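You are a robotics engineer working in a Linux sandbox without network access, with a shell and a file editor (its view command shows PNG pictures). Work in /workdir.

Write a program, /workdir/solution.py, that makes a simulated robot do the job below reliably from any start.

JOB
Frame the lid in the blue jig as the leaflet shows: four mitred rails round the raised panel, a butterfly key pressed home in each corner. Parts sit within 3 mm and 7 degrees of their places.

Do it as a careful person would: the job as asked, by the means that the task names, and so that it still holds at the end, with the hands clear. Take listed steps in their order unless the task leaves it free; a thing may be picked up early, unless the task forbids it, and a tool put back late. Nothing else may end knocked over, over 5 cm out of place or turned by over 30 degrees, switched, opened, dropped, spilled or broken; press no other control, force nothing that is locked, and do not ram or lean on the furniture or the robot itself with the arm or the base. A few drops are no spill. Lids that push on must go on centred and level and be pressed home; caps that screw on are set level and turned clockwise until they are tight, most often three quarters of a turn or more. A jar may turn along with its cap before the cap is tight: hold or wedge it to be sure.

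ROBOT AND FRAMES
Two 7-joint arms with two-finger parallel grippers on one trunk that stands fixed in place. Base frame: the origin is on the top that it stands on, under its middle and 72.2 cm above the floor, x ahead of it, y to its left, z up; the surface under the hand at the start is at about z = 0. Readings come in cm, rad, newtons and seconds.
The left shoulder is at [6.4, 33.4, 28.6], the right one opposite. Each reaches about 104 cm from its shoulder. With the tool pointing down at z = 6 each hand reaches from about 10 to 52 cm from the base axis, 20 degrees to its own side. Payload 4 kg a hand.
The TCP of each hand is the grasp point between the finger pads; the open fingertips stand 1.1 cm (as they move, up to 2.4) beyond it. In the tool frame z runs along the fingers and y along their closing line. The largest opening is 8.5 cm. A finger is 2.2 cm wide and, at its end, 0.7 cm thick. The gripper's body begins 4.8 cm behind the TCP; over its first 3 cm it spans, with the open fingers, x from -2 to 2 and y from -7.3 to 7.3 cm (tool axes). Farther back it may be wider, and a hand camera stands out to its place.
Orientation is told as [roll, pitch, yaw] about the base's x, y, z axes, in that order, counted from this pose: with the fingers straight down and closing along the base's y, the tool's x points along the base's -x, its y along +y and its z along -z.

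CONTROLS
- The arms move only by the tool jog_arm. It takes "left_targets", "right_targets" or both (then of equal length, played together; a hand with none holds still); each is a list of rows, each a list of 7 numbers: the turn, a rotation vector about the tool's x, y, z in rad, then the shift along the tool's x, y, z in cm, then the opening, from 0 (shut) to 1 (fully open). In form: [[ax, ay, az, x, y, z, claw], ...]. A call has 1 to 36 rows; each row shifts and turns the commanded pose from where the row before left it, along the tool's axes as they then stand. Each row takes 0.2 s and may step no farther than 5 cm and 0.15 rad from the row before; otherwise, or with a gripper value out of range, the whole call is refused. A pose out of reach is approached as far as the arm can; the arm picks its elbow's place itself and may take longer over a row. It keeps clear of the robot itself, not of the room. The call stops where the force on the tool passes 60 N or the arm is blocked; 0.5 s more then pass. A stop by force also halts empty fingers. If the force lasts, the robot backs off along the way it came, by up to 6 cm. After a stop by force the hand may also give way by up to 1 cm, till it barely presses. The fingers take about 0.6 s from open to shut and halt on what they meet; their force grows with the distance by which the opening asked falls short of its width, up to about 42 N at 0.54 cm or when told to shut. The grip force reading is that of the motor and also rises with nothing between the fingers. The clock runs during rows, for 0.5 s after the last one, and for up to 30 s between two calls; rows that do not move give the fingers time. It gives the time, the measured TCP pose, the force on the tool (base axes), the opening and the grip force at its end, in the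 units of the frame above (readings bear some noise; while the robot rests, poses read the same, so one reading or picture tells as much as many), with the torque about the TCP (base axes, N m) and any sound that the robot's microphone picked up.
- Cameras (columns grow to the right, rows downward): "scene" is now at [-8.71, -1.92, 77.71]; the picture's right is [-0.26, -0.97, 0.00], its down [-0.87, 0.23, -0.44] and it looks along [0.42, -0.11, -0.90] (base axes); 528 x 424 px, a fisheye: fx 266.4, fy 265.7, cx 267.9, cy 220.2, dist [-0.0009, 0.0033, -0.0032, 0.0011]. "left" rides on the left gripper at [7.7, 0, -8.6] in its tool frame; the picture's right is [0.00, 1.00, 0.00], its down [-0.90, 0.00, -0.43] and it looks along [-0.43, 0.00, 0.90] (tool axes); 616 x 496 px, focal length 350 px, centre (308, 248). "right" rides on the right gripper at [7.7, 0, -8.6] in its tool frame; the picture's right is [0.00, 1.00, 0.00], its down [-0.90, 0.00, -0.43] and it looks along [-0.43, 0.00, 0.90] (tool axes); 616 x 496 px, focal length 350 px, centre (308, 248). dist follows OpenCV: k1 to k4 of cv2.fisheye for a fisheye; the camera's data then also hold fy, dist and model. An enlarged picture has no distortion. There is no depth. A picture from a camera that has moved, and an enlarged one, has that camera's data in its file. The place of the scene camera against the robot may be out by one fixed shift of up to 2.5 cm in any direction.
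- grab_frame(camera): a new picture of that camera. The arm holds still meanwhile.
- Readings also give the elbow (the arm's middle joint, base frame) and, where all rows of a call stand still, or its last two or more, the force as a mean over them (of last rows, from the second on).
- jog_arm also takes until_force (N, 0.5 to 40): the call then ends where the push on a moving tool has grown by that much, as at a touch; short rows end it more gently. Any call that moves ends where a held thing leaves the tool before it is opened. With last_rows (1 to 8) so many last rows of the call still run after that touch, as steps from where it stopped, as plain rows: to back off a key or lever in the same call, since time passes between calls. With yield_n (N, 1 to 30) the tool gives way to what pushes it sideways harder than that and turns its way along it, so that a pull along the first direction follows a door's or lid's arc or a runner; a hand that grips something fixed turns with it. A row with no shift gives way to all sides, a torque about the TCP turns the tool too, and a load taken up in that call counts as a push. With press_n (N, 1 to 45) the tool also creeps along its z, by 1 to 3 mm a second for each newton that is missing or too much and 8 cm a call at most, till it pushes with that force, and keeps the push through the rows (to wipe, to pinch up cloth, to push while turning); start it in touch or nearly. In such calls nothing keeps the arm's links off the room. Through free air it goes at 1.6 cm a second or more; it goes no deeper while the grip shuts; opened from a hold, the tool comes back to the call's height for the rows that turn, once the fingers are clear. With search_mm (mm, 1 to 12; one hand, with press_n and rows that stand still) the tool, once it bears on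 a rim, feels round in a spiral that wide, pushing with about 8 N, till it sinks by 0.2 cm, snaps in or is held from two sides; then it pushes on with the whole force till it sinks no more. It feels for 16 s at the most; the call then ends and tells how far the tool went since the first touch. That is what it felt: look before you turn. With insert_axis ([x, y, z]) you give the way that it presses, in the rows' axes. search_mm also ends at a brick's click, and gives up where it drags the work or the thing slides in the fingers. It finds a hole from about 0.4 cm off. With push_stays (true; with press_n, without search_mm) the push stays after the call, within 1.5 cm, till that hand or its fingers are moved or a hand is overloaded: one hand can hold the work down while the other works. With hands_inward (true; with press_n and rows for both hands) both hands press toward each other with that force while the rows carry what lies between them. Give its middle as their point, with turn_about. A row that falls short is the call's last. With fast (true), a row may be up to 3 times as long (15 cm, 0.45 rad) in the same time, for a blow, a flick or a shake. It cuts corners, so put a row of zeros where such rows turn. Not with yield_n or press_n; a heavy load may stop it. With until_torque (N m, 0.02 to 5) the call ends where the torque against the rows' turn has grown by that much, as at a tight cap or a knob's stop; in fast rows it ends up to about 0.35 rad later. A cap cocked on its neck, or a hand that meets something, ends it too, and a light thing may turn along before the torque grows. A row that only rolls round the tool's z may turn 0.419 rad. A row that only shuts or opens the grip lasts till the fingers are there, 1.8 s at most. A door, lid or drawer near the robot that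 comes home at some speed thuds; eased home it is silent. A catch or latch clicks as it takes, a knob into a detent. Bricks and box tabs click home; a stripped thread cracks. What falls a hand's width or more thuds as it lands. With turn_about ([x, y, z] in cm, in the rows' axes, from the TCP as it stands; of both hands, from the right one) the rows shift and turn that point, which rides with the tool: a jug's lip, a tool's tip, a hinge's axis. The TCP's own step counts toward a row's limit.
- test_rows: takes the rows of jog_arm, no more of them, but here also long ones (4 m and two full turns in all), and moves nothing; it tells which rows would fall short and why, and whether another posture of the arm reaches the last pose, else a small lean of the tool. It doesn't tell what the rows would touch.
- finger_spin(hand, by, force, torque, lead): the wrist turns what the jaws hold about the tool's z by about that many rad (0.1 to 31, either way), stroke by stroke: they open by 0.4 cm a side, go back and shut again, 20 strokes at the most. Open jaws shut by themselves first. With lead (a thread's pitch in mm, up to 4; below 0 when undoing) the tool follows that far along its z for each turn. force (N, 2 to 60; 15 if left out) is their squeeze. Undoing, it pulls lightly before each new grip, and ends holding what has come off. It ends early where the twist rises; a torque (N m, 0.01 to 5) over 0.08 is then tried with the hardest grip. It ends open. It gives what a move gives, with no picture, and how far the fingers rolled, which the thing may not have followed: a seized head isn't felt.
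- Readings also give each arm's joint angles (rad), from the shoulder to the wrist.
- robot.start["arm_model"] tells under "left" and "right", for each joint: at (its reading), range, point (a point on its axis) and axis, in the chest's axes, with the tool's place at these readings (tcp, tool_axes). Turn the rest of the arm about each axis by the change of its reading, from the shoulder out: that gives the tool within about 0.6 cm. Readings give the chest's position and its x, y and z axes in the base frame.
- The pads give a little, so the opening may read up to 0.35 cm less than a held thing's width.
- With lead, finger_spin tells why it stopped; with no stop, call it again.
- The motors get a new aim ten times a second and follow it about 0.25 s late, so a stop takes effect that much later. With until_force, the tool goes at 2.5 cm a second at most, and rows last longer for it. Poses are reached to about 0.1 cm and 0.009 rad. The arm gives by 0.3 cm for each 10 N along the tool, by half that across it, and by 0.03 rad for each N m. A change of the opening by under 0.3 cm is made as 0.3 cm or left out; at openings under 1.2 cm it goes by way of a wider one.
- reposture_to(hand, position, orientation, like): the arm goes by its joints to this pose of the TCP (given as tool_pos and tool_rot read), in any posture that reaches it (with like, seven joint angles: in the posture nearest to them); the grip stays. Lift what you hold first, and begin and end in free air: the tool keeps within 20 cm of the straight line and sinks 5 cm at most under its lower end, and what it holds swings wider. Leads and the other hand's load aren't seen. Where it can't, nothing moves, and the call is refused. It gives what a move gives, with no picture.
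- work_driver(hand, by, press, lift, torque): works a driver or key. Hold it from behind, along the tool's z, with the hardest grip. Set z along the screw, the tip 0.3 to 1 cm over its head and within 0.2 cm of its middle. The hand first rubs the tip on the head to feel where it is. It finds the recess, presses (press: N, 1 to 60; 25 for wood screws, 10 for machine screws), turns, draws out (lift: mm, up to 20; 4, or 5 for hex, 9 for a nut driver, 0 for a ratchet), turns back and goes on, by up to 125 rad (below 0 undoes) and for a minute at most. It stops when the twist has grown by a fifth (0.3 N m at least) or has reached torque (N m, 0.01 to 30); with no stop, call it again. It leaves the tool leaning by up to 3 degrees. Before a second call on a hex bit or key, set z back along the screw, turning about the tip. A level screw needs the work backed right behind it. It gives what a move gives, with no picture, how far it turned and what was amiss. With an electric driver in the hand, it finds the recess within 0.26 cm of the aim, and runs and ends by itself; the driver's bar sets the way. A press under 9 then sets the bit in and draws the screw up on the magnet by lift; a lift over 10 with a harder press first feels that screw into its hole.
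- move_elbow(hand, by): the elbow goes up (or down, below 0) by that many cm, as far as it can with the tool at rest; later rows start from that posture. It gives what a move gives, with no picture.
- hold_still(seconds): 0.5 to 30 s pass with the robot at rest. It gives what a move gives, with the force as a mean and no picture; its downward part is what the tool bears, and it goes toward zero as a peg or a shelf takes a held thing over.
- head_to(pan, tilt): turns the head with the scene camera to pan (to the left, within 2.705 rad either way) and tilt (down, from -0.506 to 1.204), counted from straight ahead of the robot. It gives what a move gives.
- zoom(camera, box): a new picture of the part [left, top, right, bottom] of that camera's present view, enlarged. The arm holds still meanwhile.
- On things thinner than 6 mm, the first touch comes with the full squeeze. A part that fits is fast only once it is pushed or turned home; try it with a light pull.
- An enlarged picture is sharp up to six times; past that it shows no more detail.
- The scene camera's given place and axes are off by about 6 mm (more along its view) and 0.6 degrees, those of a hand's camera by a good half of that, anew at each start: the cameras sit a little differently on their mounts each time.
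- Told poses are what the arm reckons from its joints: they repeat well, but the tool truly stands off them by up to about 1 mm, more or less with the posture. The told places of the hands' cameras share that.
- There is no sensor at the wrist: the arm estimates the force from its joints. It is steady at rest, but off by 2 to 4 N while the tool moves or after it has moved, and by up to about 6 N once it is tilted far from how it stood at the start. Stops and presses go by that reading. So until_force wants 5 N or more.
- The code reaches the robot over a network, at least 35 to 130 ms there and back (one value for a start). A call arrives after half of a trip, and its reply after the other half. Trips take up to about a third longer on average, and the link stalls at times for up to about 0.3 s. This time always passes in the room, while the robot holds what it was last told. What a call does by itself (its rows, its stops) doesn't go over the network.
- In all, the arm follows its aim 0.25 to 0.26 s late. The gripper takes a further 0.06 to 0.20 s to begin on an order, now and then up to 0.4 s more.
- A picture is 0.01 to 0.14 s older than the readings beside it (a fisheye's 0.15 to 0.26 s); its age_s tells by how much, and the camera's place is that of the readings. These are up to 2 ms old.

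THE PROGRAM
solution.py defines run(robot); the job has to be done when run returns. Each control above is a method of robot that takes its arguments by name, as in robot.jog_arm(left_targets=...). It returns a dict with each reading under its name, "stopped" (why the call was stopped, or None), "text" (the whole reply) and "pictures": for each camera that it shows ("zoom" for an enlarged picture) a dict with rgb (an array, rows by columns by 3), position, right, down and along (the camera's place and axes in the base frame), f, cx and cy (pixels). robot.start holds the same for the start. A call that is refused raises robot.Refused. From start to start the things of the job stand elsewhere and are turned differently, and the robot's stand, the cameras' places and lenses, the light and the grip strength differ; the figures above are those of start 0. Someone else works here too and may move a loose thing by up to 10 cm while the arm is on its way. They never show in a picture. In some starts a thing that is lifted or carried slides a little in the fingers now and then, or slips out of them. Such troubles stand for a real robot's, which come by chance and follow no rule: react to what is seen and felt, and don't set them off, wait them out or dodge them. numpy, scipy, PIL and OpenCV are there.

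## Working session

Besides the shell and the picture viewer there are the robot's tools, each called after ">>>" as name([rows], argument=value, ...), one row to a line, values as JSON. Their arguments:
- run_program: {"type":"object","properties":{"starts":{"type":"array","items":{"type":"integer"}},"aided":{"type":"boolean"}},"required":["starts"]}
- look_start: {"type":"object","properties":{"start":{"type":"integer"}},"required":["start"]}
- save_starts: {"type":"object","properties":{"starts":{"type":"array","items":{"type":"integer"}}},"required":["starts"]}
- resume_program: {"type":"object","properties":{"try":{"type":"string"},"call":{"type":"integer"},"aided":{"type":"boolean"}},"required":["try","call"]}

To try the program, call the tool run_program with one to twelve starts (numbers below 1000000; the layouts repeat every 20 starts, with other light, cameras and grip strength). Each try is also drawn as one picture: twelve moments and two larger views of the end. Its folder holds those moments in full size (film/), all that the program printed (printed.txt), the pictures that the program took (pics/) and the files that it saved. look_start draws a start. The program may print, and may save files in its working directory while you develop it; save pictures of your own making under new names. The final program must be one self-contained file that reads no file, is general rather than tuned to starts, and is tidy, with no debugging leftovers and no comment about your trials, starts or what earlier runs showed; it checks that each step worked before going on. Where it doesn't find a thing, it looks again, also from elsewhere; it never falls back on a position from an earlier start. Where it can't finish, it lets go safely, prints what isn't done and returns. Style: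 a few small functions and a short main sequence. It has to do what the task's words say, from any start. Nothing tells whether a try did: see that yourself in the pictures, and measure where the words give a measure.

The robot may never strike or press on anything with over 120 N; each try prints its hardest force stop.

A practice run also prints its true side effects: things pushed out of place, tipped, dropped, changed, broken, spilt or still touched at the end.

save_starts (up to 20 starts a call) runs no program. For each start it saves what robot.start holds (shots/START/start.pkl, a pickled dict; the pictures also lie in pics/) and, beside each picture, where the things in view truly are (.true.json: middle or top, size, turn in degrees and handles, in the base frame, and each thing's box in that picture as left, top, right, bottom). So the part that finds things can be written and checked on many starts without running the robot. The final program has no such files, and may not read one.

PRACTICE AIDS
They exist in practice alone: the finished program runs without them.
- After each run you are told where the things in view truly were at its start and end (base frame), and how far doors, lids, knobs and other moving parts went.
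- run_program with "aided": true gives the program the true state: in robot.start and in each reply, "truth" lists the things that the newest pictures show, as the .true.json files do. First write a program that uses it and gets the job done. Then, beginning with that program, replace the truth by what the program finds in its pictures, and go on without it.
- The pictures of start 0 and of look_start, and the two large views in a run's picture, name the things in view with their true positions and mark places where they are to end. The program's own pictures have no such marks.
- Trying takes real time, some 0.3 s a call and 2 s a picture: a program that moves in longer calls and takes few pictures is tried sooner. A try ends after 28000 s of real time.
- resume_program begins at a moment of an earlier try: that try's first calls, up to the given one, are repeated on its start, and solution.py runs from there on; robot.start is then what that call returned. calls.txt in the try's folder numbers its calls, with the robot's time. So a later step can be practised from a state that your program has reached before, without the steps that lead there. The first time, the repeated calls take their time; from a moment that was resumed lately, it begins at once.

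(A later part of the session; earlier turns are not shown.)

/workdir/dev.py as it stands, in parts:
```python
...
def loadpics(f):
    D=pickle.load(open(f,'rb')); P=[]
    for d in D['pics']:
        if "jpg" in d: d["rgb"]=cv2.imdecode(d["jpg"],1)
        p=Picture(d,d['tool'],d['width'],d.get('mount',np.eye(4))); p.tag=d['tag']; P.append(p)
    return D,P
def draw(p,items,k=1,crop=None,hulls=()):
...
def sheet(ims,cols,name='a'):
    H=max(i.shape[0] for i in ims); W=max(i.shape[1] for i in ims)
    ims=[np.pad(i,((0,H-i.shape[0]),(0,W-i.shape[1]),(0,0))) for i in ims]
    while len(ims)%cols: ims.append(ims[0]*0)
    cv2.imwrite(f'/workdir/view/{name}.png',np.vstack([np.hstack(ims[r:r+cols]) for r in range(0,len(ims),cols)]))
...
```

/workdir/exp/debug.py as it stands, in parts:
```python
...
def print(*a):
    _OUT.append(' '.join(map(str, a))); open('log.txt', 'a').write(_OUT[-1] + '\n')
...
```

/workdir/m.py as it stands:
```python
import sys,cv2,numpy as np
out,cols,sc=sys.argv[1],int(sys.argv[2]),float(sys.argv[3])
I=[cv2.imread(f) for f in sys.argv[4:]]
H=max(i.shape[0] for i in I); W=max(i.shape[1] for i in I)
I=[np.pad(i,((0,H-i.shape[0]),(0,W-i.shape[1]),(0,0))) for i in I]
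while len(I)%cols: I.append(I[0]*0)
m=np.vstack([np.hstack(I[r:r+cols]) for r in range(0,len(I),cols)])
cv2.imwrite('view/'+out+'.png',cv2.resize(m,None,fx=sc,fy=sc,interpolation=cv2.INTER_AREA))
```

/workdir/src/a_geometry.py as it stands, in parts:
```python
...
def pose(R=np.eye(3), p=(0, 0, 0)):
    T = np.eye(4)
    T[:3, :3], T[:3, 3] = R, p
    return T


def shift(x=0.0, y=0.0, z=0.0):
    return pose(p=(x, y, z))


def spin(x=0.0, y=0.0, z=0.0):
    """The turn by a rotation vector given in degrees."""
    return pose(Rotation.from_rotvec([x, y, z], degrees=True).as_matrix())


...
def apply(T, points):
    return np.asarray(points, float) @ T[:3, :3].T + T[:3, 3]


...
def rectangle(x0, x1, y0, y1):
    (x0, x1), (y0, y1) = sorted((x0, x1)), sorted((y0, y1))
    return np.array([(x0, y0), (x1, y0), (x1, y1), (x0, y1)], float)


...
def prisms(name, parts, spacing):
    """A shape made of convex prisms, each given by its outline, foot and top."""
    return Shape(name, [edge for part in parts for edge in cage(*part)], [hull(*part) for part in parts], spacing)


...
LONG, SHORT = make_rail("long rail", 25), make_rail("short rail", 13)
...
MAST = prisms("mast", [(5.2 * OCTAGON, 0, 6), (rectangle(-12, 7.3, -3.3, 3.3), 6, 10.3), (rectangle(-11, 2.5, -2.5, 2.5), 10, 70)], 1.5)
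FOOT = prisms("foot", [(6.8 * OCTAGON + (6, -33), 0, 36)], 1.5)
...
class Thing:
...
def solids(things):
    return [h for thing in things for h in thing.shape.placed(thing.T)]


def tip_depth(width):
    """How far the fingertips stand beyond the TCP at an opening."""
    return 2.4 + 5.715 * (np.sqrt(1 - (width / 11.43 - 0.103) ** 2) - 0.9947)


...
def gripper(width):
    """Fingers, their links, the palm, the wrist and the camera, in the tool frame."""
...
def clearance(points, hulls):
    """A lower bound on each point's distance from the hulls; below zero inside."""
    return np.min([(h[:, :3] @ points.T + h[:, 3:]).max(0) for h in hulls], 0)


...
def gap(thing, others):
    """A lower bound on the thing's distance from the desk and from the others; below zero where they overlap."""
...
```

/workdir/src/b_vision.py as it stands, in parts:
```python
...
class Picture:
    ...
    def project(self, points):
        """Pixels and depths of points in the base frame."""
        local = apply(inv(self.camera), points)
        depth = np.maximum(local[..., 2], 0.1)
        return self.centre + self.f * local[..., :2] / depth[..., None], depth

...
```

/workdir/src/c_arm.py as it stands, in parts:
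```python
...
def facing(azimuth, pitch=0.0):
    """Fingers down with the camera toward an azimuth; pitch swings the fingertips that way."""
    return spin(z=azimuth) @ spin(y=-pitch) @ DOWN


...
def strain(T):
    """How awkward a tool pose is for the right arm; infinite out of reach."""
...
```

View /workdir/runs/021_start3/film.png

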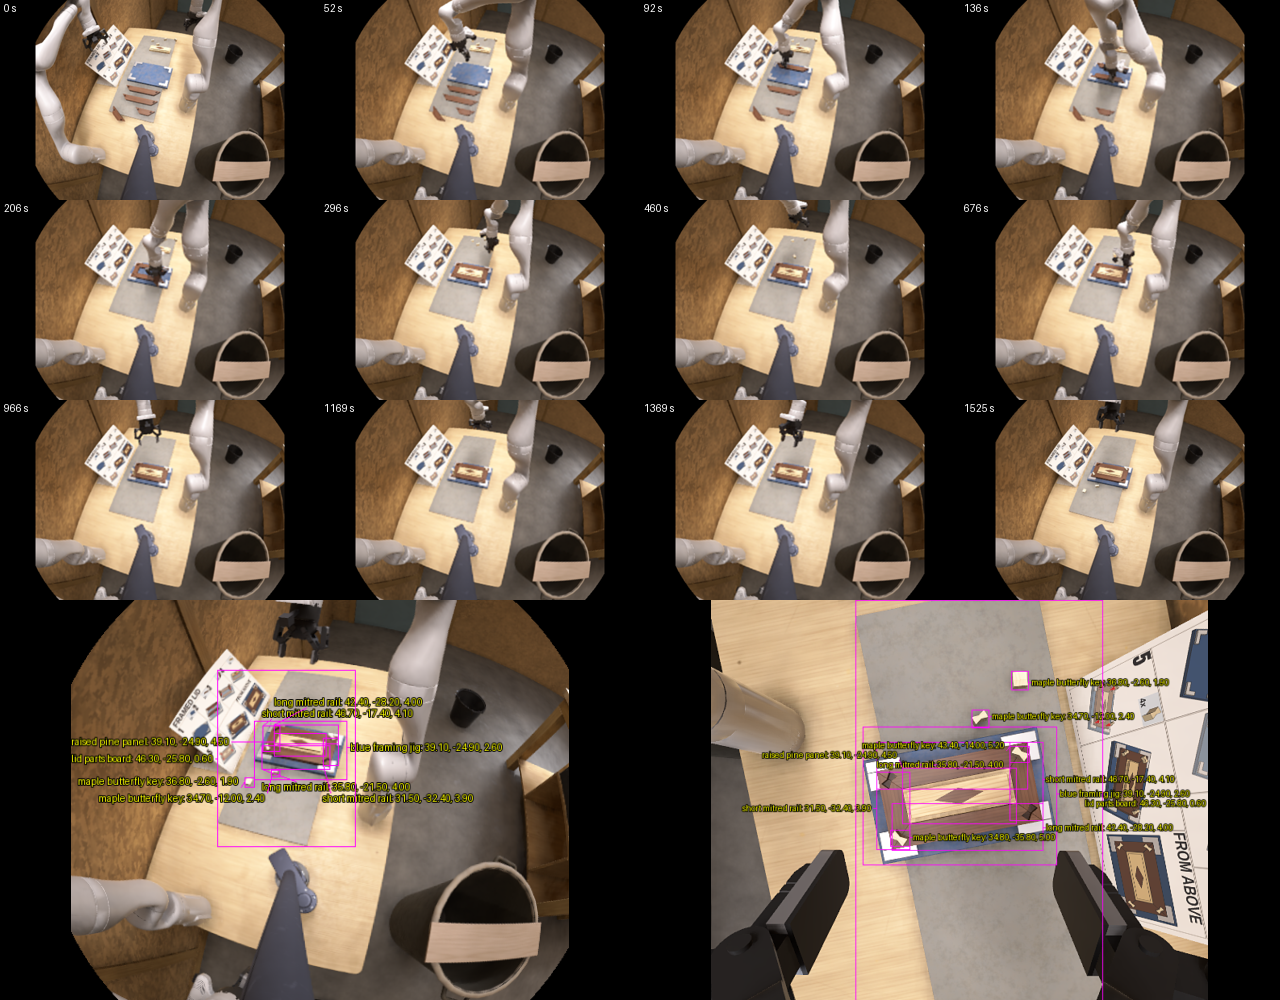

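```bash
cd /workdir; grep -v -E ' (step|held|load|place|pick) ' runs/021_start19/log.txt | cut -c1-200 | head -32; echo; grep -v -E ' (step|held|load|place|pick|grip|plan) ' runs/021_start1/log.txt | cut -c1-200 | sed -n 12,90p; echo; grep -B16 -A22 "didn't go in" runs/021_start6/log.txt | cut -c1-160
```

```text
 21 jig    [ 37.19 -27.97   3.2 ] -45.03 0.80 r[-0.02 -0.47  0.06] t[-0.012 -0.032 -0.246]
 21 loose  (l [18. -8.  2.] 0.88) (l [ 26. -13.   2.] 0.80) (s [ 8. -7.  2.] 0.87) (s [26. 11.  2.] 0.82) (p [ 41. -54.   3.] 0.82) (k [ 25. -33.   2.] 0.65) (k [ 65. -53.   2.] 0.67) (k [ 63. -57.   
 26 exam   long rail [17.74 -8.21  2.1 ] [0. 0. 1.] 0.85 TRUE d=[ 0.04 -0.01  0.  ] tilt 0
 26 plan   (3.60 5.20 2 1 0) 1
 33 grip   3.60 3.60 44.50 [ 0.76  0.6  -0.44  2.28  0.66  0.4  -0.97]
 42 floor  r[-0.02  0.01  0.06] t[-0.015  0.091  0.119] [ 1.5  5.5 -1. ] 0.20
 47 sits   long rail 1 0.85 0.04 0.04
 52 exam   long rail [ 25.95 -12.9    2.1 ] [0. 0. 1.] 0.86 TRUE d=[ 0.05 -0.    0.  ] tilt 0
 52 plan   (3.60 4.60 2 1 0) 0
 59 grip   3.60 3.60 44.60 [ 0.61  0.57 -0.24  2.25  0.39  0.36 -0.37]
 68 floor  r[-0.14  0.03  0.12] t[-0.024  0.049  0.05 ] [-2.  -1.4  0.4] 0.25
 73 sits   long rail 0 0.89 0.04 0.28
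 79 exam   short rail [ 8.4  -7.36  2.1 ] [-0.  0.  1.] 0.70 TRUE d=[0.1  0.04 0.  ] tilt 0
Trying again: the short rail can't be gripped where it lies
 91 jig    [ 37.19 -27.96   3.2 ] -45.01 0.81 r[-0.02 -0.47  0.06] t[-0.012 -0.032 -0.246]
 91 loose  (s [ 8. -8.  2.] 0.87) (s [26. 11.  2.] 0.82) (p [ 41. -53.   3.] 0.81) (k [ 25. -33.   2.] 0.72) (k [ 65. -53.   2.] 0.67) (k [ 63. -57.   2.] 0.79) (k [ 60. -48.   2.] 0.91)
 96 exam   short rail [26.15 11.65  1.57] [0.   0.49 0.87] 0.88 TRUE d=[ 0.05  0.05 -0.03] tilt 29
 96 plan   (3.60 5.20 2 1 0) 1
102 grip   3.60 3.60 44.60 [ 1.17  1.12  0.29  1.03 -0.36  1.54 -1.66]
113 floor  r[0.09 0.08 0.12] t[0.002 0.076 0.094] [-0.7  2.3  1.9] 0.84
118 sits   short rail 1 0.93 0.07 0.17
123 exam   short rail [ 8.38 -7.37  2.1 ] [-0.  0.  1.] 0.66 TRUE d=[0.08 0.03 0.  ] tilt 0
Trying again: the short rail can't be gripped where it lies
135 jig    [ 37.19 -27.94   3.2 ] -45.05 0.82 r[-0.02 -0.47  0.06] t[-0.012 -0.032 -0.246]
135 loose  (s [ 8. -7.  2.] 0.86) (p [ 40. -53.   3.] 0.79) (k [ 25. -33.   2.] 0.57) (k [ 65. -53.   2.] 0.68) (k [ 63. -57.   2.] 0.35) (k [ 87. -57.   1.] 0.39)
141 exam   short rail [ 8.4  -7.36  2.1 ] [-0.  0.  1.] 0.65 TRUE d=[0.1  0.04 0.  ] tilt 0
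Trying again: the short rail can't be gripped where it lies
153 jig    [ 37.2  -27.96   3.2 ] -45.03 0.79 r[-0.02 -0.47  0.06] t[-0.012 -0.032 -0.246]
153 loose  (s [ 8. -8.  2.] 0.87) (p [ 41. -54.   3.] 0.82) (k [ 25. -33.   2.] 0.69) (k [ 65. -53.   2.] 0.66) (k [ 63. -57.   2.] 0.78) (k [ 60. -48.   2.] 0.84)
159 exam   short rail [ 8.41 -7.35  2.1 ] [-0.  0.  1.] 0.75 TRUE d=[0.11 0.05 0.  ] tilt 0
Trying again: the short rail can't be gripped where it lies
171 jig    [ 37.19 -27.95   3.2 ] -45.03 0.82 r[-0.02 -0.47  0.06] t[-0.012 -0.032 -0.246]

104 exam   short rail [  4.76 -10.98   2.1 ] [ 0. -0.  1.] 0.84 TRUE d=[-0.04 -0.08  0.  ] tilt 0
115 park   r[-0.   -0.24 -0.09] t[-0.128 -0.068  0.107] [-1.   0.4 -0.5]
122 exam   short rail [18.79  4.62  2.1 ] [ 0. -0.  1.] 0.83 TRUE d=[ 0.09 -0.18  0.  ] tilt 0
139 floor  r[-0.25 -0.08  0.03] t[-0.012  0.043  0.039] [-1.4  0.7  0.5] 0.56
144 sits   short rail 0 0.90 0.04 0.05
149 exam   panel [ 47.31 -48.09   2.6 ] [-0.  0.  1.] 0.76 TRUE d=[-0.09  0.01 -0.  ] tilt 0
Trying again: the panel has moved
165 jig    [ 33.5  -31.51   3.2 ] -45.02 0.60 r[-0.01 -0.07  0.12] t[ 0.105 -0.028 -0.075]
165 loose  (p [ 52. -43.   3.] 0.70) (k [ 45. -61.   2.] 0.61) (k [ 44. -66.   1.] 0.74) (k [ 59. -52.   2.] 0.79) (k [ 59. -45.   2.] 0.57)
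170 exam   panel [ 51.6  -43.32   2.6 ] [-0.  0.  1.] 0.75 TRUE d=[-0.   -0.02 -0.  ] tilt 0
185 floor  r[-0.    0.02 -0.15] t[0.047 0.045 1.527] [0.  0.5 0.9] -0.01
191 press  -0.04 [-2.4 -1.1 15.2]
197 exam   key [ 59.3  -51.72   2.4 ] [ 0. -0.  1.] 0.76 TRUE d=[-0.   -0.02 -0.  ] tilt 0
211 floor  r[-0.16  0.   -0.07] t[ 0.033 -0.038 -0.057] [ 0.8 -0.4  2. ] 0.26
217 press  -0.10 [-6.3  0.2 35.2]
223 exam   key [ 44.59 -65.52   0.7 ] [0. 1. 0.] 0.72 TRUE d=[-0.01 -0.02  0.  ] tilt 90
234 park   r[-0.44 -0.05 -0.16] t[ 0.002 -0.149  0.108] [0.1 0.6 1.7]
241 exam   key [ 50.48 -52.62   2.4 ] [-0.  0.  1.] 0.73 TRUE d=[-0.02 -0.02 -0.  ] tilt 180
255 search r[ 0.91 -0.06 -0.26] t[-0.019 -0.103 -0.001] [0.  0.2 1.1]
256 floor  r[ 0.91 -0.06 -0.26] t[-0.009 -0.103 -0.001] [-0.9 -0.6  1.1] 0.28
262 press  -0.08 [-5.2  2.1 33.6]
269 exam   key [ 45.09 -60.95   2.4 ] [-0. -0.  1.] 0.81 TRUE d=[-0.01  0.05 -0.  ] tilt 0
284 floor  r[-0.01 -0.   -0.16] t[ 0.037 -0.009  0.099] [ 0.5 -0.7  1.9] 0.38
290 press  -0.07 [-4.5 -2.2 33.4]
296 exam   key [ 59.34 -44.74   2.4 ] [0. 0. 1.] 0.84 TRUE d=[-0.06 -0.04 -0.  ] tilt 0
Trying again: the key slipped out
317 jig    [ 33.49 -31.5    3.2 ] -44.98 0.63 r[-0.01 -0.07  0.12] t[ 0.105 -0.028 -0.075]
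317 loose  (k [ 29. -26.   6.] 0.38) (k [ 34. -35.   4.] 0.36) (k [ 37. -38.   4.] 0.42) (k [ 40. -35.   7.] 0.38) (k [ 86. -57.   1.] 0.42) (k [ 88. -55.   1.] 0.46) (k [ 72. -71.   1.] 0.44) (k [ 23
322 exam   key [ 90.14 -52.75   1.2 ] [-1. -0. -0.] 0.29 TRUE d=[ 45.64 -16.95  -4.  ] tilt 0
322 TROUBLE absent key
327 exam   key [ 69.43 -70.99   0.72] [-1.    0.04 -0.01] 0.26 TRUE d=[ 31.63 -28.59  -4.48] tilt 180
327 TROUBLE absent key
332 exam   key [ 88.38 -54.62   0.7 ] [-0.  1. -0.] 0.27 TRUE d=[ 43.88 -18.82  -4.5 ] tilt 0
332 TROUBLE absent key
337 exam   key [ 39.67 -36.15   5.12] [-0.07  0.94  0.33] 0.43 TRUE d=[-4.83 -0.35 -0.08] tilt 0
337 TROUBLE absent key
342 exam   key [ 22.62 -48.07   1.2 ] [-1.  0. -0.] 0.65 TRUE d=[-0.08  0.03  0.  ] tilt 90
Trying again: the key slipped out
363 jig    [ 33.51 -31.5    3.2 ] -45.00 0.55 r[-0.01 -0.07  0.12] t[ 0.105 -0.028 -0.075]
363 loose  (k [ 30. -26.   6.] 0.34) (k [ 34. -35.   4.] 0.34) (k [ 40. -35.   7.] 0.37) (k [ -3. -16.   1.] 0.36) (k [ 27. -59.   1.] 0.34)
368 exam   key [ 40.99 -36.13   7.18] [-1.   -0.02 -0.03] 0.48 TRUE d=[-3.51 -0.33  1.98] tilt 0
368 TROUBLE absent key
370 !! reach: row 29 (row 29: the arm would meet the robot's body; short by 2.5 cm and 0.07 rad) [1.084, 0.216, -0.843, 1.904, 0.26, 1.225, -0.061]
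372 !! reach: row 2 (row 2: the arm would meet the robot's body; short by 2.0 cm and 0.105 rad) [1.587, 0.141, -0.232, 1.916, 0.134, 1.203, 0.091]
373 !! reach: row 2 (row 2: the arm would meet the robot's body; short by 1.4 cm and 0.105 rad) [1.587, 0.141, -0.232, 1.916, 0.134, 1.203, 0.091]
374 !! reach: row 2 (row 2: the arm would meet the robot's body; short by 1.2 cm and 0.105 rad) [1.587, 0.141, -0.232, 1.916, 0.134, 1.203, 0.091]
375 !! reach: row 2 (row 2: the arm would meet the robot's body; short by 1.8 cm and 0.105 rad) [1.587, 0.141, -0.232, 1.916, 0.134, 1.203, 0.091]
376 !! reach: row 2 (row 2: the arm would meet the robot's body; short by 2.0 cm and 0.105 rad) [1.587, 0.141, -0.232, 1.916, 0.134, 1.203, 0.091]
377 !! reach: row 2 (row 2: the arm would meet the robot's body; short by 1.4 cm and 0.105 rad) [1.587, 0.141, -0.232, 1.916, 0.134, 1.203, 0.091]
378 !! reach: row 2 (row 2: the arm would meet the robot's body; short by 1.2 cm and 0.105 rad) [1.587, 0.141, -0.232, 1.916, 0.134, 1.203, 0.091]
389 jig    [ 33.49 -31.5    3.2 ] -45.02 0.64 r[-0.01 -0.07  0.12] t[ 0.105 -0.028 -0.075]
389 loose  (k [ 27. -60.   1.] 0.58)
394 exam   key [ 27.   -60.03   0.7 ] [-0.  1. -0.] 0.78 TRUE d=[-0.    0.07  0.  ] tilt 90
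405 park   r[-0.26  0.04 -0.12] t[-0.013 -0.125  0.014] [-0.3  2.3  1.3]
412 exam   key [ 48.39 -58.93   2.4 ] [ 0. -0.  1.] 0.74 TRUE d=[-0.01  0.07 -0.  ] tilt 0
427 floor  r[ 0.31  0.11 -0.15] t[ 0.003 -0.112  0.018] [-0.9  0.5  2. ] 0.35
433 press  -0.12 [-3.2  7.1 33.8]
441 sits   long rail 1 0.66 0.04 0.07
441 sits   long rail 0 0.68 0.08 0.01
441 sits   short rail 1 0.70 0.12 0.07
441 sits   short rail 0 0.57 0.08 0.12
441 sits   panel 0 0.64 0.07 0.20
441 sits   key 0 0.74 0.12 0.58
441 sits   key 1 0.70 0.14 0.55
441 sits   key 2 0.59 0.04 0.01
441 sits   key 3 0.60 0.09 0.47
441 end   
The lid is framed.
calls 441 pics 114 real s 1257 cpu 101 {'reposture_to': 125, 'jog_arm': 842, 'grab_frame': 85, 'move_elbow': 8, 'zoom': 58}

 66 step   True r[-0.14 -0.26 -0.07] t[ 0.149 -0.17   0.064] [ 0.5 -0.7  4.6]
 67 floor  r[-0.25 -0.26 -0.07] t[ 0.136 -0.117  0.074] [-1.  -0.2  0.8] 0.18
 72 sits   long rail 1 0.85 0.10 0.06
 77 exam   short rail [11.92 -3.78  2.1 ] [ 0. -0.  1.] 0.82 TRUE d=[0.02 0.02 0.  ] tilt 0
 77 plan   (3.60 5.20 2 1 -10) 1
 80 pick   0.86 (0.13 0.05)
 83 grip   3.59 3.60 36.00 [ 1.03  0.64 -0.3   2.12  0.17  0.58 -0.66]
 85 load   0.92 r[-0.01 -0.19 -0.03] t[-0.133 -0.161 -0.   ]
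 85 place  0.88 r[ 0.    0.   -0.08] t[ 0.106 -0.064  0.   ]
 87 load   0.93 r[-0.01  0.22 -0.03] t[ 0.006  0.052 -0.074]
 88 step   True r[-0.12  0.11 -0.04] t[0.058 0.419 2.167] [-0.2 -0.4 -0.3]
 89 step   False r[-0.12  0.11 -0.09] t[0.116 0.472 1.637] [-0.9  0.   1.7]
 90 step   False r[-0.4   0.23 -0.08] t[0.038 0.196 1.622] [1.  0.6 2.9]
 91 step   False r[-0.01  0.11 -0.07] t[0.078 0.3   1.627] [-1.1  0.2  1.5]
 92 step   False r[ 0.1  -0.29 -0.05] t[0.026 0.255 1.704] [0.8 0.5 0.6]
 93 floor  r[-0.18 -0.17 -0.16] t[0.044 0.334 1.67 ] [0.8 0.3 0.7] -0.03
Trying again: the short rail didn't go in
107 jig    [ 39.15 -22.79   3.2 ] -134.15 0.82 r[-0.04  0.25 -0.05] t[-0.054  0.179  1.107]
107 loose  (s [28. -3.  2.] 0.89) (s [22. 12.  2.] 0.82) (p [ 45. -52.   3.] 0.81) (k [ 77. -49.   1.] 0.76) (k [ 61. -58.   2.] 0.73) (k [ 65. -41.   2.] 0.75)
112 exam   short rail [28.09 -3.28  2.1 ] [-0.  0.  1.] 0.78 TRUE d=[-0.01  0.02  0.  ] tilt 0
112 plan   (3.60 5.20 2 1 0) 0
115 pick   0.89 (0.07 0.00)
118 grip   3.59 3.60 37.00 [ 0.63  0.65 -0.41  2.09  0.53  0.5   0.93]
121 load   0.92 r[-0.    0.1  -0.04] t[-0.039 -0.14  -0.12 ]
121 place  0.90 r[-0.    0.    0.07] t[-0.021  0.024 -0.   ]
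123 load   0.93 r[-0.01 -0.01 -0.06] t[ 0.035 -0.002 -0.003]
124 step   True r[0.11 0.04 0.49] t[0.048 0.43  2.168] [ 0.8  0.3 -1. ]
125 step   True r[-0.    0.09 -0.03] t[0.005 0.413 1.208] [-0.7  0.2  0.2]
126 step   True r[ 0.11  0.04 -0.03] t[ 0.014 -0.022  1.208] [ 1.   0.6 -1. ]
127 step   True r[-0.    0.04 -0.03] t[-0.036 -0.06   0.228] [ 1.   1.2 -0.7]
128 step   True r[-0.    0.04 -0.14] t[0.001 0.06  0.118] [-1.7 -0.5  0.3]
129 floor  r[ 0.11 -0.08 -0.14] t[-0.01   0.063  0.108] [-1.6  0.1  0.2] 0.20
134 sits   short rail 0 0.94 0.06 0.15
139 exam   short rail [21.4  11.94  2.1 ] [-0.  0.  1.] 0.83 TRUE d=[-0.    0.04  0.  ] tilt 0
139 plan   (3.60 5.20 2 1 0) 1
142 pick   0.90 (0.09 0.18)
145 grip   3.59 3.60 36.70 [ 1.27  0.73  0.02  1.77 -0.02  0.64 -0.77]
147 load   0.89 r[-0.   -0.01  0.05] t[-0.083  0.092 -0.057]
147 place  0.96 r[-0.    0.    0.01] t[ 0.01  -0.042  0.   ]
```

```bash
cd /workdir; grep -A3 "exam   short" runs/018_start0/log.txt | cut -c1-150| head -12; cat > t8.py <<'E'
from dev import *
room=[Thing(MAST,np.eye(4)),Thing(FOOT,np.eye(4))]
for at in [(8.4,-7.36),(4.8,-10.9),(11.9,-3.8)]:
  part=Thing(SHORT,shift(*at,2.1)@spin(z=45)); print(at)
  for side in (1,-1):
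    for offset in (-3,-2,0,2,3):
        row=[]
        for pitch in (-40,-30,-20,-10,0,10,20,30,40):
            y=np.eye(3)[1]*side; z=np.eye(3)[2]
            tips = shift(offset, 0, -0.65 + 1.1 * abs(np.sin(np.radians(pitch))))
            tool = pose(np.c_[np.cross(y, z), y, z]) @ tips @ facing(0, pitch) @ shift(z=-tip_depth(3.6))
            T=part.T@tool
            g=min(gap(Thing(gripper(4.6),T),[r]) if gap(Thing(gripper(4.6),T),[r])<0.2 else min(clearance(apply(T,gripper(4.6).points),solids([r])).min(),9) for r in room)
            row.append(f'{g:5.1f}/{strain(T):4.1f}')
        print(side,f'{offset:2d}',' '.join(row))
E
python t8.py; cat exp/e1.py | head -60
```

```text
 97 exam   short rail [ 8.33 -7.44  2.1 ] [-0.  0.  1.] 0.84 TRUE d=[ 0.03 -0.04  0.  ] tilt 0
 97 plan   (3.60 5.20 2 1 -10) 1
100 pick   0.87 (0.11 0.04)
103 grip   3.60 3.60 41.40 [ 1.47  0.54  0.15  2.33 -0.39  0.45 -0.19]
--
124 exam   short rail [27.23 10.18  1.73] [0.12 0.34 0.93] 0.80 TRUE d=[ 0.03 -0.12 -0.07] tilt 21
124 plan   (3.60 5.20 2 1 -10) 0
127 pick   0.86 (0.16 0.16)
130 grip   3.60 3.60 42.10 [ 1.17  1.02  0.43  1.28 -0.57  1.37 -1.07]
(8.4, -7.36)
1 -3  -1.2/ 0.0  -1.6/ 0.0  -1.6/ 0.0  -0.8/ 0.0   0.2/ inf   0.5/ inf   0.5/ inf   0.7/ inf   0.9/ inf
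1 -2  -1.3/ 0.0  -1.4/ 0.0  -1.8/ 0.0  -1.5/ 0.0  -0.5/ inf   0.1/ inf   0.4/ inf   0.5/ inf   0.6/ inf
1  0  -1.9/ 0.0  -1.5/ 0.0  -1.4/ 0.0  -1.4/ 0.0  -2.0/ 2.1  -1.3/ inf  -0.6/ inf  -0.0/ inf   0.1/ inf
1  2  -0.7/ 0.0  -1.4/ 0.0  -2.0/ 0.0  -1.4/ 0.0  -1.1/ 1.0  -1.5/ inf  -1.9/ inf  -1.3/ inf  -0.6/ inf
1  3  -0.0/ 0.0  -0.7/ 0.0  -1.4/ 0.0  -2.0/ 0.0  -1.4/ 0.6  -1.4/ inf  -1.6/ inf  -1.8/ inf  -1.3/ inf
-1 -3  -1.3/ inf  -1.8/ inf  -1.6/ inf  -1.4/ inf  -1.4/ 1.9  -2.0/ 1.6  -1.4/ 1.8  -0.7/ 2.1  -0.0/ 2.2
-1 -2  -0.6/ inf  -1.3/ inf  -1.9/ inf  -1.5/ inf  -1.1/ 2.1  -1.4/ 1.5  -2.0/ 1.8  -1.4/ 2.0  -0.7/ 2.2
-1  0   0.1/ inf  -0.0/ inf  -0.6/ inf  -1.3/ inf  -2.0/ 3.1  -1.4/ 1.4  -1.4/ 1.7  -1.5/ 1.9  -1.9/ 2.1
-1  2   0.6/ inf   0.5/ inf   0.4/ inf   0.1/ inf  -0.5/ inf  -1.5/ 1.3  -1.8/ 1.6  -1.4/ 1.9  -1.3/ 2.1
-1  3   0.9/ inf   0.7/ inf   0.5/ inf   0.5/ inf   0.2/ inf  -0.8/ 1.2  -1.6/ 1.5  -1.6/ 1.8  -1.2/ 2.0
(4.8, -10.9)
1 -3  -0.9/ 0.0  -0.4/ 0.0   0.4/ 0.0   0.7/ inf   1.5/ inf   2.4/ inf   3.3/ inf   4.2/ inf   3.7/ inf
1 -2  -1.4/ 0.0  -0.7/ 0.0   0.2/ 0.0   0.6/ inf   0.8/ inf   1.4/ inf   2.4/ inf   3.2/ inf   3.8/ inf
1  0  -1.8/ 0.0  -1.4/ 0.0  -0.5/ 0.0   0.2/ 0.5   0.4/ inf   0.7/ inf   1.0/ inf   1.4/ inf   2.2/ inf
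1  2  -1.2/ 0.0  -1.6/ 0.0  -1.6/ 0.0  -0.8/ 0.0   0.2/ inf   0.5/ inf   0.5/ inf   0.7/ inf   0.9/ inf
1  3  -1.3/ 0.0  -1.3/ 0.0  -1.9/ 0.0  -1.5/ 0.0  -0.5/ inf   0.2/ inf   0.4/ inf   0.4/ inf   0.6/ inf
-1 -3   0.6/ inf   0.4/ inf   0.4/ inf   0.2/ inf  -0.5/ inf  -1.5/ 1.3  -1.9/ 1.6  -1.3/ 1.9  -1.3/ 2.0
-1 -2   0.9/ inf   0.7/ inf   0.5/ inf   0.5/ inf   0.2/ inf  -0.8/ 1.2  -1.6/ 1.5  -1.6/ 1.8  -1.2/ 2.0
-1  0   2.2/ inf   1.4/ inf   1.0/ inf   0.7/ inf   0.4/ inf   0.2/ 1.6  -0.5/ 1.4  -1.4/ 1.7  -1.8/ 1.9
-1  2   3.8/ inf   3.2/ inf   2.4/ inf   1.4/ inf   0.8/ inf   0.6/ inf   0.2/ 1.3  -0.7/ 1.6  -1.4/ 1.8
-1  3   3.7/ inf   4.2/ inf   3.3/ inf   2.4/ inf   1.5/ inf   0.7/ inf   0.4/ 1.2  -0.4/ 1.6  -0.9/ 1.8
(11.9, -3.8)
1 -3  -0.8/ 0.0  -1.4/ 0.0  -2.0/ 0.0  -1.4/ 0.0  -1.1/ 1.0  -1.6/ inf  -1.9/ inf  -1.3/ inf  -0.6/ inf
1 -2  -0.0/ 0.0  -0.7/ 0.0  -1.4/ 0.0  -2.0/ 0.0  -1.3/ 0.6  -1.4/ inf  -1.6/ inf  -1.8/ inf  -1.3/ inf
1  0   1.4/ 0.0   0.7/ 0.0  -0.0/ 0.0  -0.7/ 0.0  -1.4/ 0.3  -1.9/ inf  -1.3/ inf  -1.2/ inf  -1.8/ inf
1  2   2.8/ 0.0   2.1/ 0.0   1.4/ 0.0   0.7/ 0.0   0.0/ 0.1  -1.0/ inf  -1.8/ inf  -1.6/ inf  -1.3/ inf
1  3   3.5/ 0.0   2.8/ 0.0   2.1/ 0.0   1.4/ 0.0   0.7/ 0.0  -0.3/ inf  -1.2/ inf  -2.0/ inf  -1.2/ inf
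-1 -3  -1.2/ inf  -2.0/ inf  -1.2/ inf  -0.3/ inf   0.7/ 1.5   1.4/ 1.8   2.1/ 2.0   2.8/ 2.2   3.5/ 2.4
-1 -2  -1.3/ inf  -1.6/ inf  -1.8/ inf  -1.0/ inf   0.0/ 1.5   0.7/ 1.8   1.4/ 2.0   2.1/ 2.2   2.8/ 2.3
-1  0  -1.8/ inf  -1.2/ inf  -1.3/ inf  -1.9/ inf  -1.4/ 1.6  -0.7/ 1.7  -0.0/ 1.9   0.7/ 2.1   1.4/ 2.3
-1  2  -1.3/ inf  -1.8/ inf  -1.6/ inf  -1.4/ inf  -1.3/ 1.8  -2.0/ 1.6  -1.4/ 1.8  -0.7/ 2.1  -0.0/ 2.2
-1  3  -0.6/ inf  -1.3/ inf  -1.9/ inf  -1.6/ inf  -1.1/ 2.1  -1.4/ 1.5  -2.0/ 1.8  -1.4/ 2.0  -0.8/ 2.2

def run(robot):
    arm = Arm(robot)
    arm.swing_to(shift(32, 0, 18) @ facing(180, 60) ) if False else None
    arm.move(shift(20, -12, 22) @ facing(200, 20))
    arm.move(shift(24, 0, 14) @ facing(180, 50)); arm.picture()
    arm.move(shift(16, -16, 14) @ facing(135, 50)); arm.picture()
    robot.head_to(pan=-0.55, tilt=1.0); arm.picture()
    arm.move(shift(24, 0, 14) @ facing(180, 50)); arm.picture()
```

```bash
cd /workdir; ls runs/021_start19/*.jpg | sed -n 8,12p; python m.py a 2 0.7 runs/021_start19/n079_*exam.jpg runs/021_start19/n123_*exam.jpg runs/021_start1/n104_*exam.jpg runs/021_start6/n077_*exam.jpg
```

```text
runs/021_start19/n061_007load.jpg
runs/021_start19/n061_008place.jpg
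runs/021_start19/n063_009load.jpg
runs/021_start19/n079_010exam.jpg
runs/021_start19/n096_011exam.jpg
```

View /workdir/view/a.png

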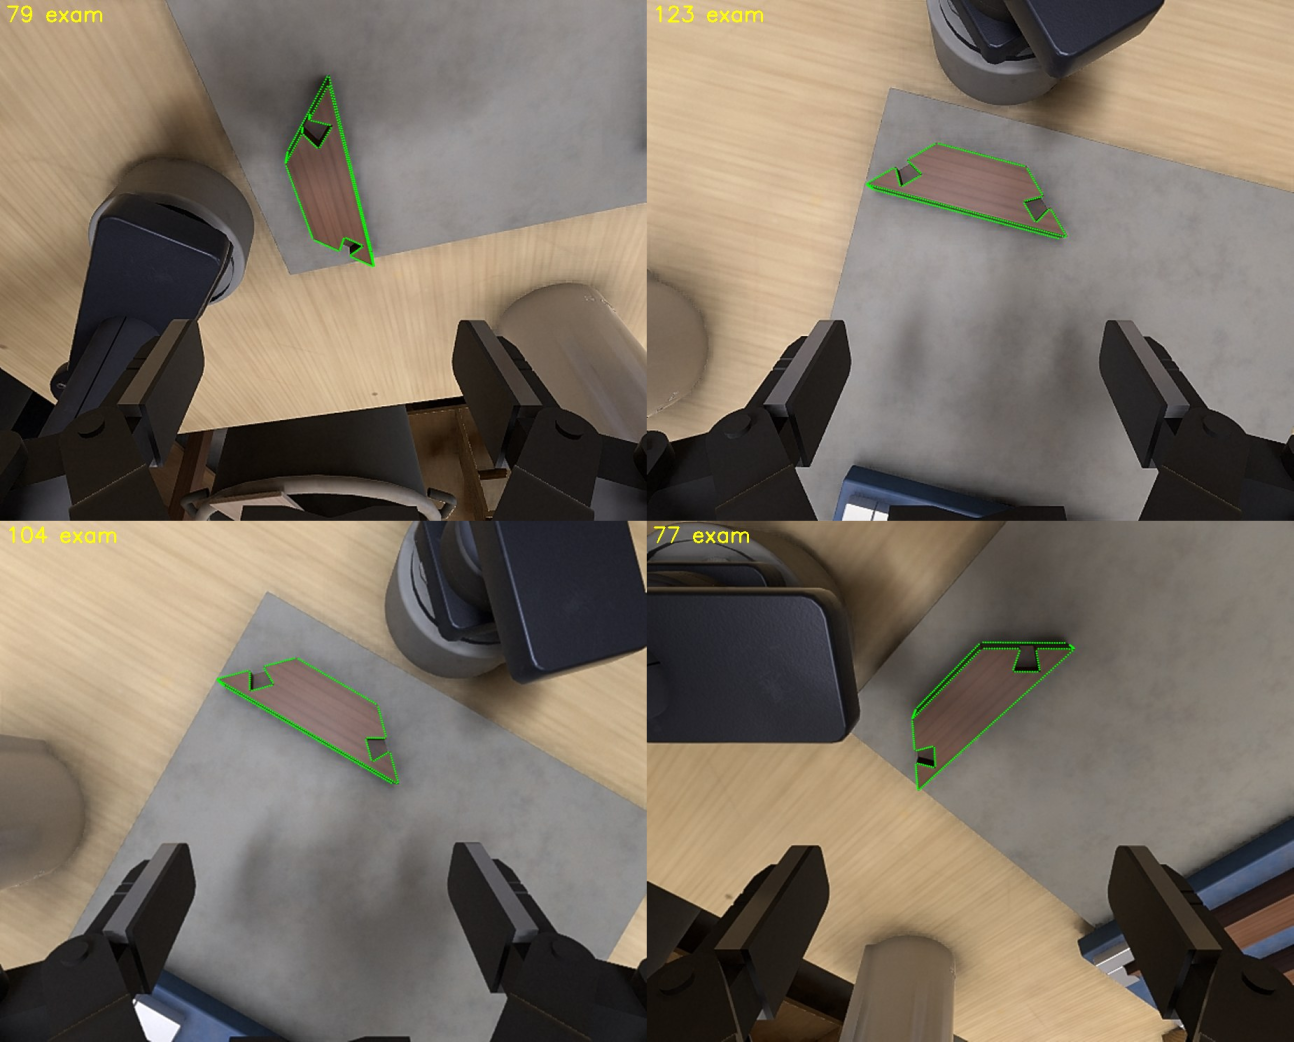

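```bash
cd /workdir; ls runs/020_start1 runs/020_start1/pics runs/019_start1; cat > t9.py <<'E'
from dev import *
D,P=loadpics('runs/020_start1/data.pkl')
print(len(P))
sheet([draw(p,[(MAST,np.eye(4)),(FOOT,np.eye(4))],1) for p in P],2)
E
python t9.py
```

```text
runs/019_start1:
calls.txt
film
film.png
printed.txt
solution.py

runs/020_start1:
calls.txt
data.pkl
film
film.png
log.txt
pics
printed.txt
solution.py

runs/020_start1/pics:
162_right.json
162_right.png
164_right.json
164_right.png
166_right.json
166_right.png
169_right.json
169_right.png
4
```

View /workdir/view/a.png

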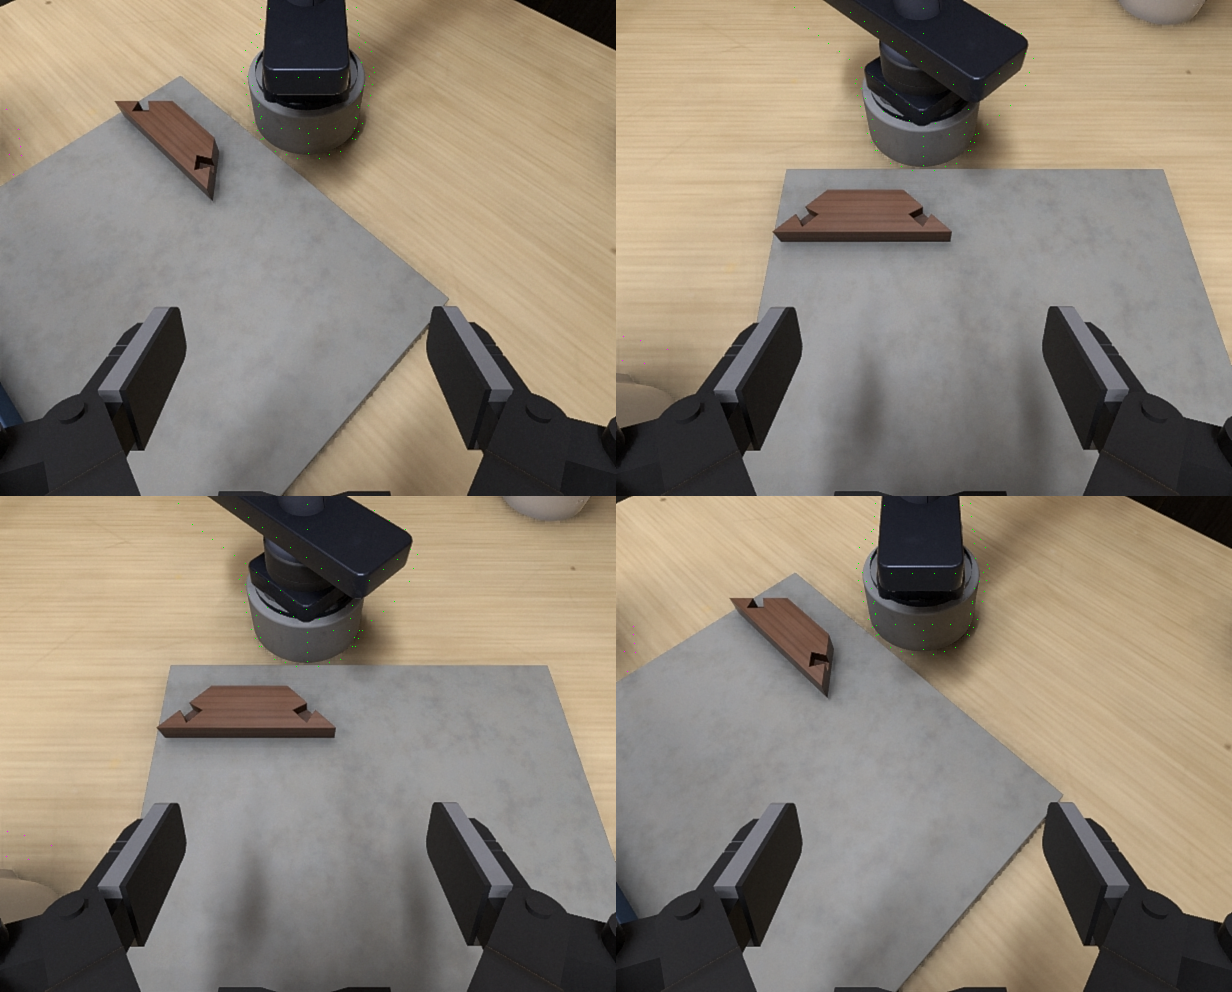

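```bash
cd /workdir; cat > t9.py <<'E'
from dev import *
D,P=loadpics('runs/020_start1/data.pkl')
def ray(p,uv): 
    d=p.camera[:3,:3]@np.r_[(np.array(uv)-p.centre)/p.f,1]; return p.eye,d/norm(d)
def tri(*obs):
    A=np.zeros((3,3));b=np.zeros(3)
    for p,uv in obs:
        o,d=ray(p,uv); M=np.eye(3)-np.outer(d,d); A+=M;b+=M@o
    x=np.linalg.solve(A,b); return x.round(2),[np.round(p.project(x)[0]-uv,1) for p,uv in obs]
print(tri((P[0],(265,69)),(P[1],(984-616,73))))
print(tri((P[0],(349,69)),(P[1],(1028-616,42))))
print(tri((P[0],(268,95)),(P[1],(975-616,100))))
print(tri((P[0],(347,95)),(P[1],(1021-616,67))))
plate=prisms('p',[(rectangle(-12, 7.3, -3.3, 3.3), 6, 10.3)],0.2)
ims=[]
for p in P[:2]:
    im=draw(p,[(plate,np.eye(4))],3,crop=((3,0,7),110)); ims.append(im)
sheet(ims,2)
E
python t9.py
```

```text
(array([ 7.52, -2.51, 11.26]), [array([ 0.8, -3.5]), array([0.5, 3.6])])
(array([ 7.01,  2.48, 10.63]), [array([-0.,  0.]), array([-0., -0.])])
(array([ 7.26, -2.54,  9.16]), [array([ 0.8, -3.3]), array([0.7, 3.4])])
(array([7.  , 2.57, 8.72]), [array([ 0.2, -0.6]), array([0.1, 0.6])])
```

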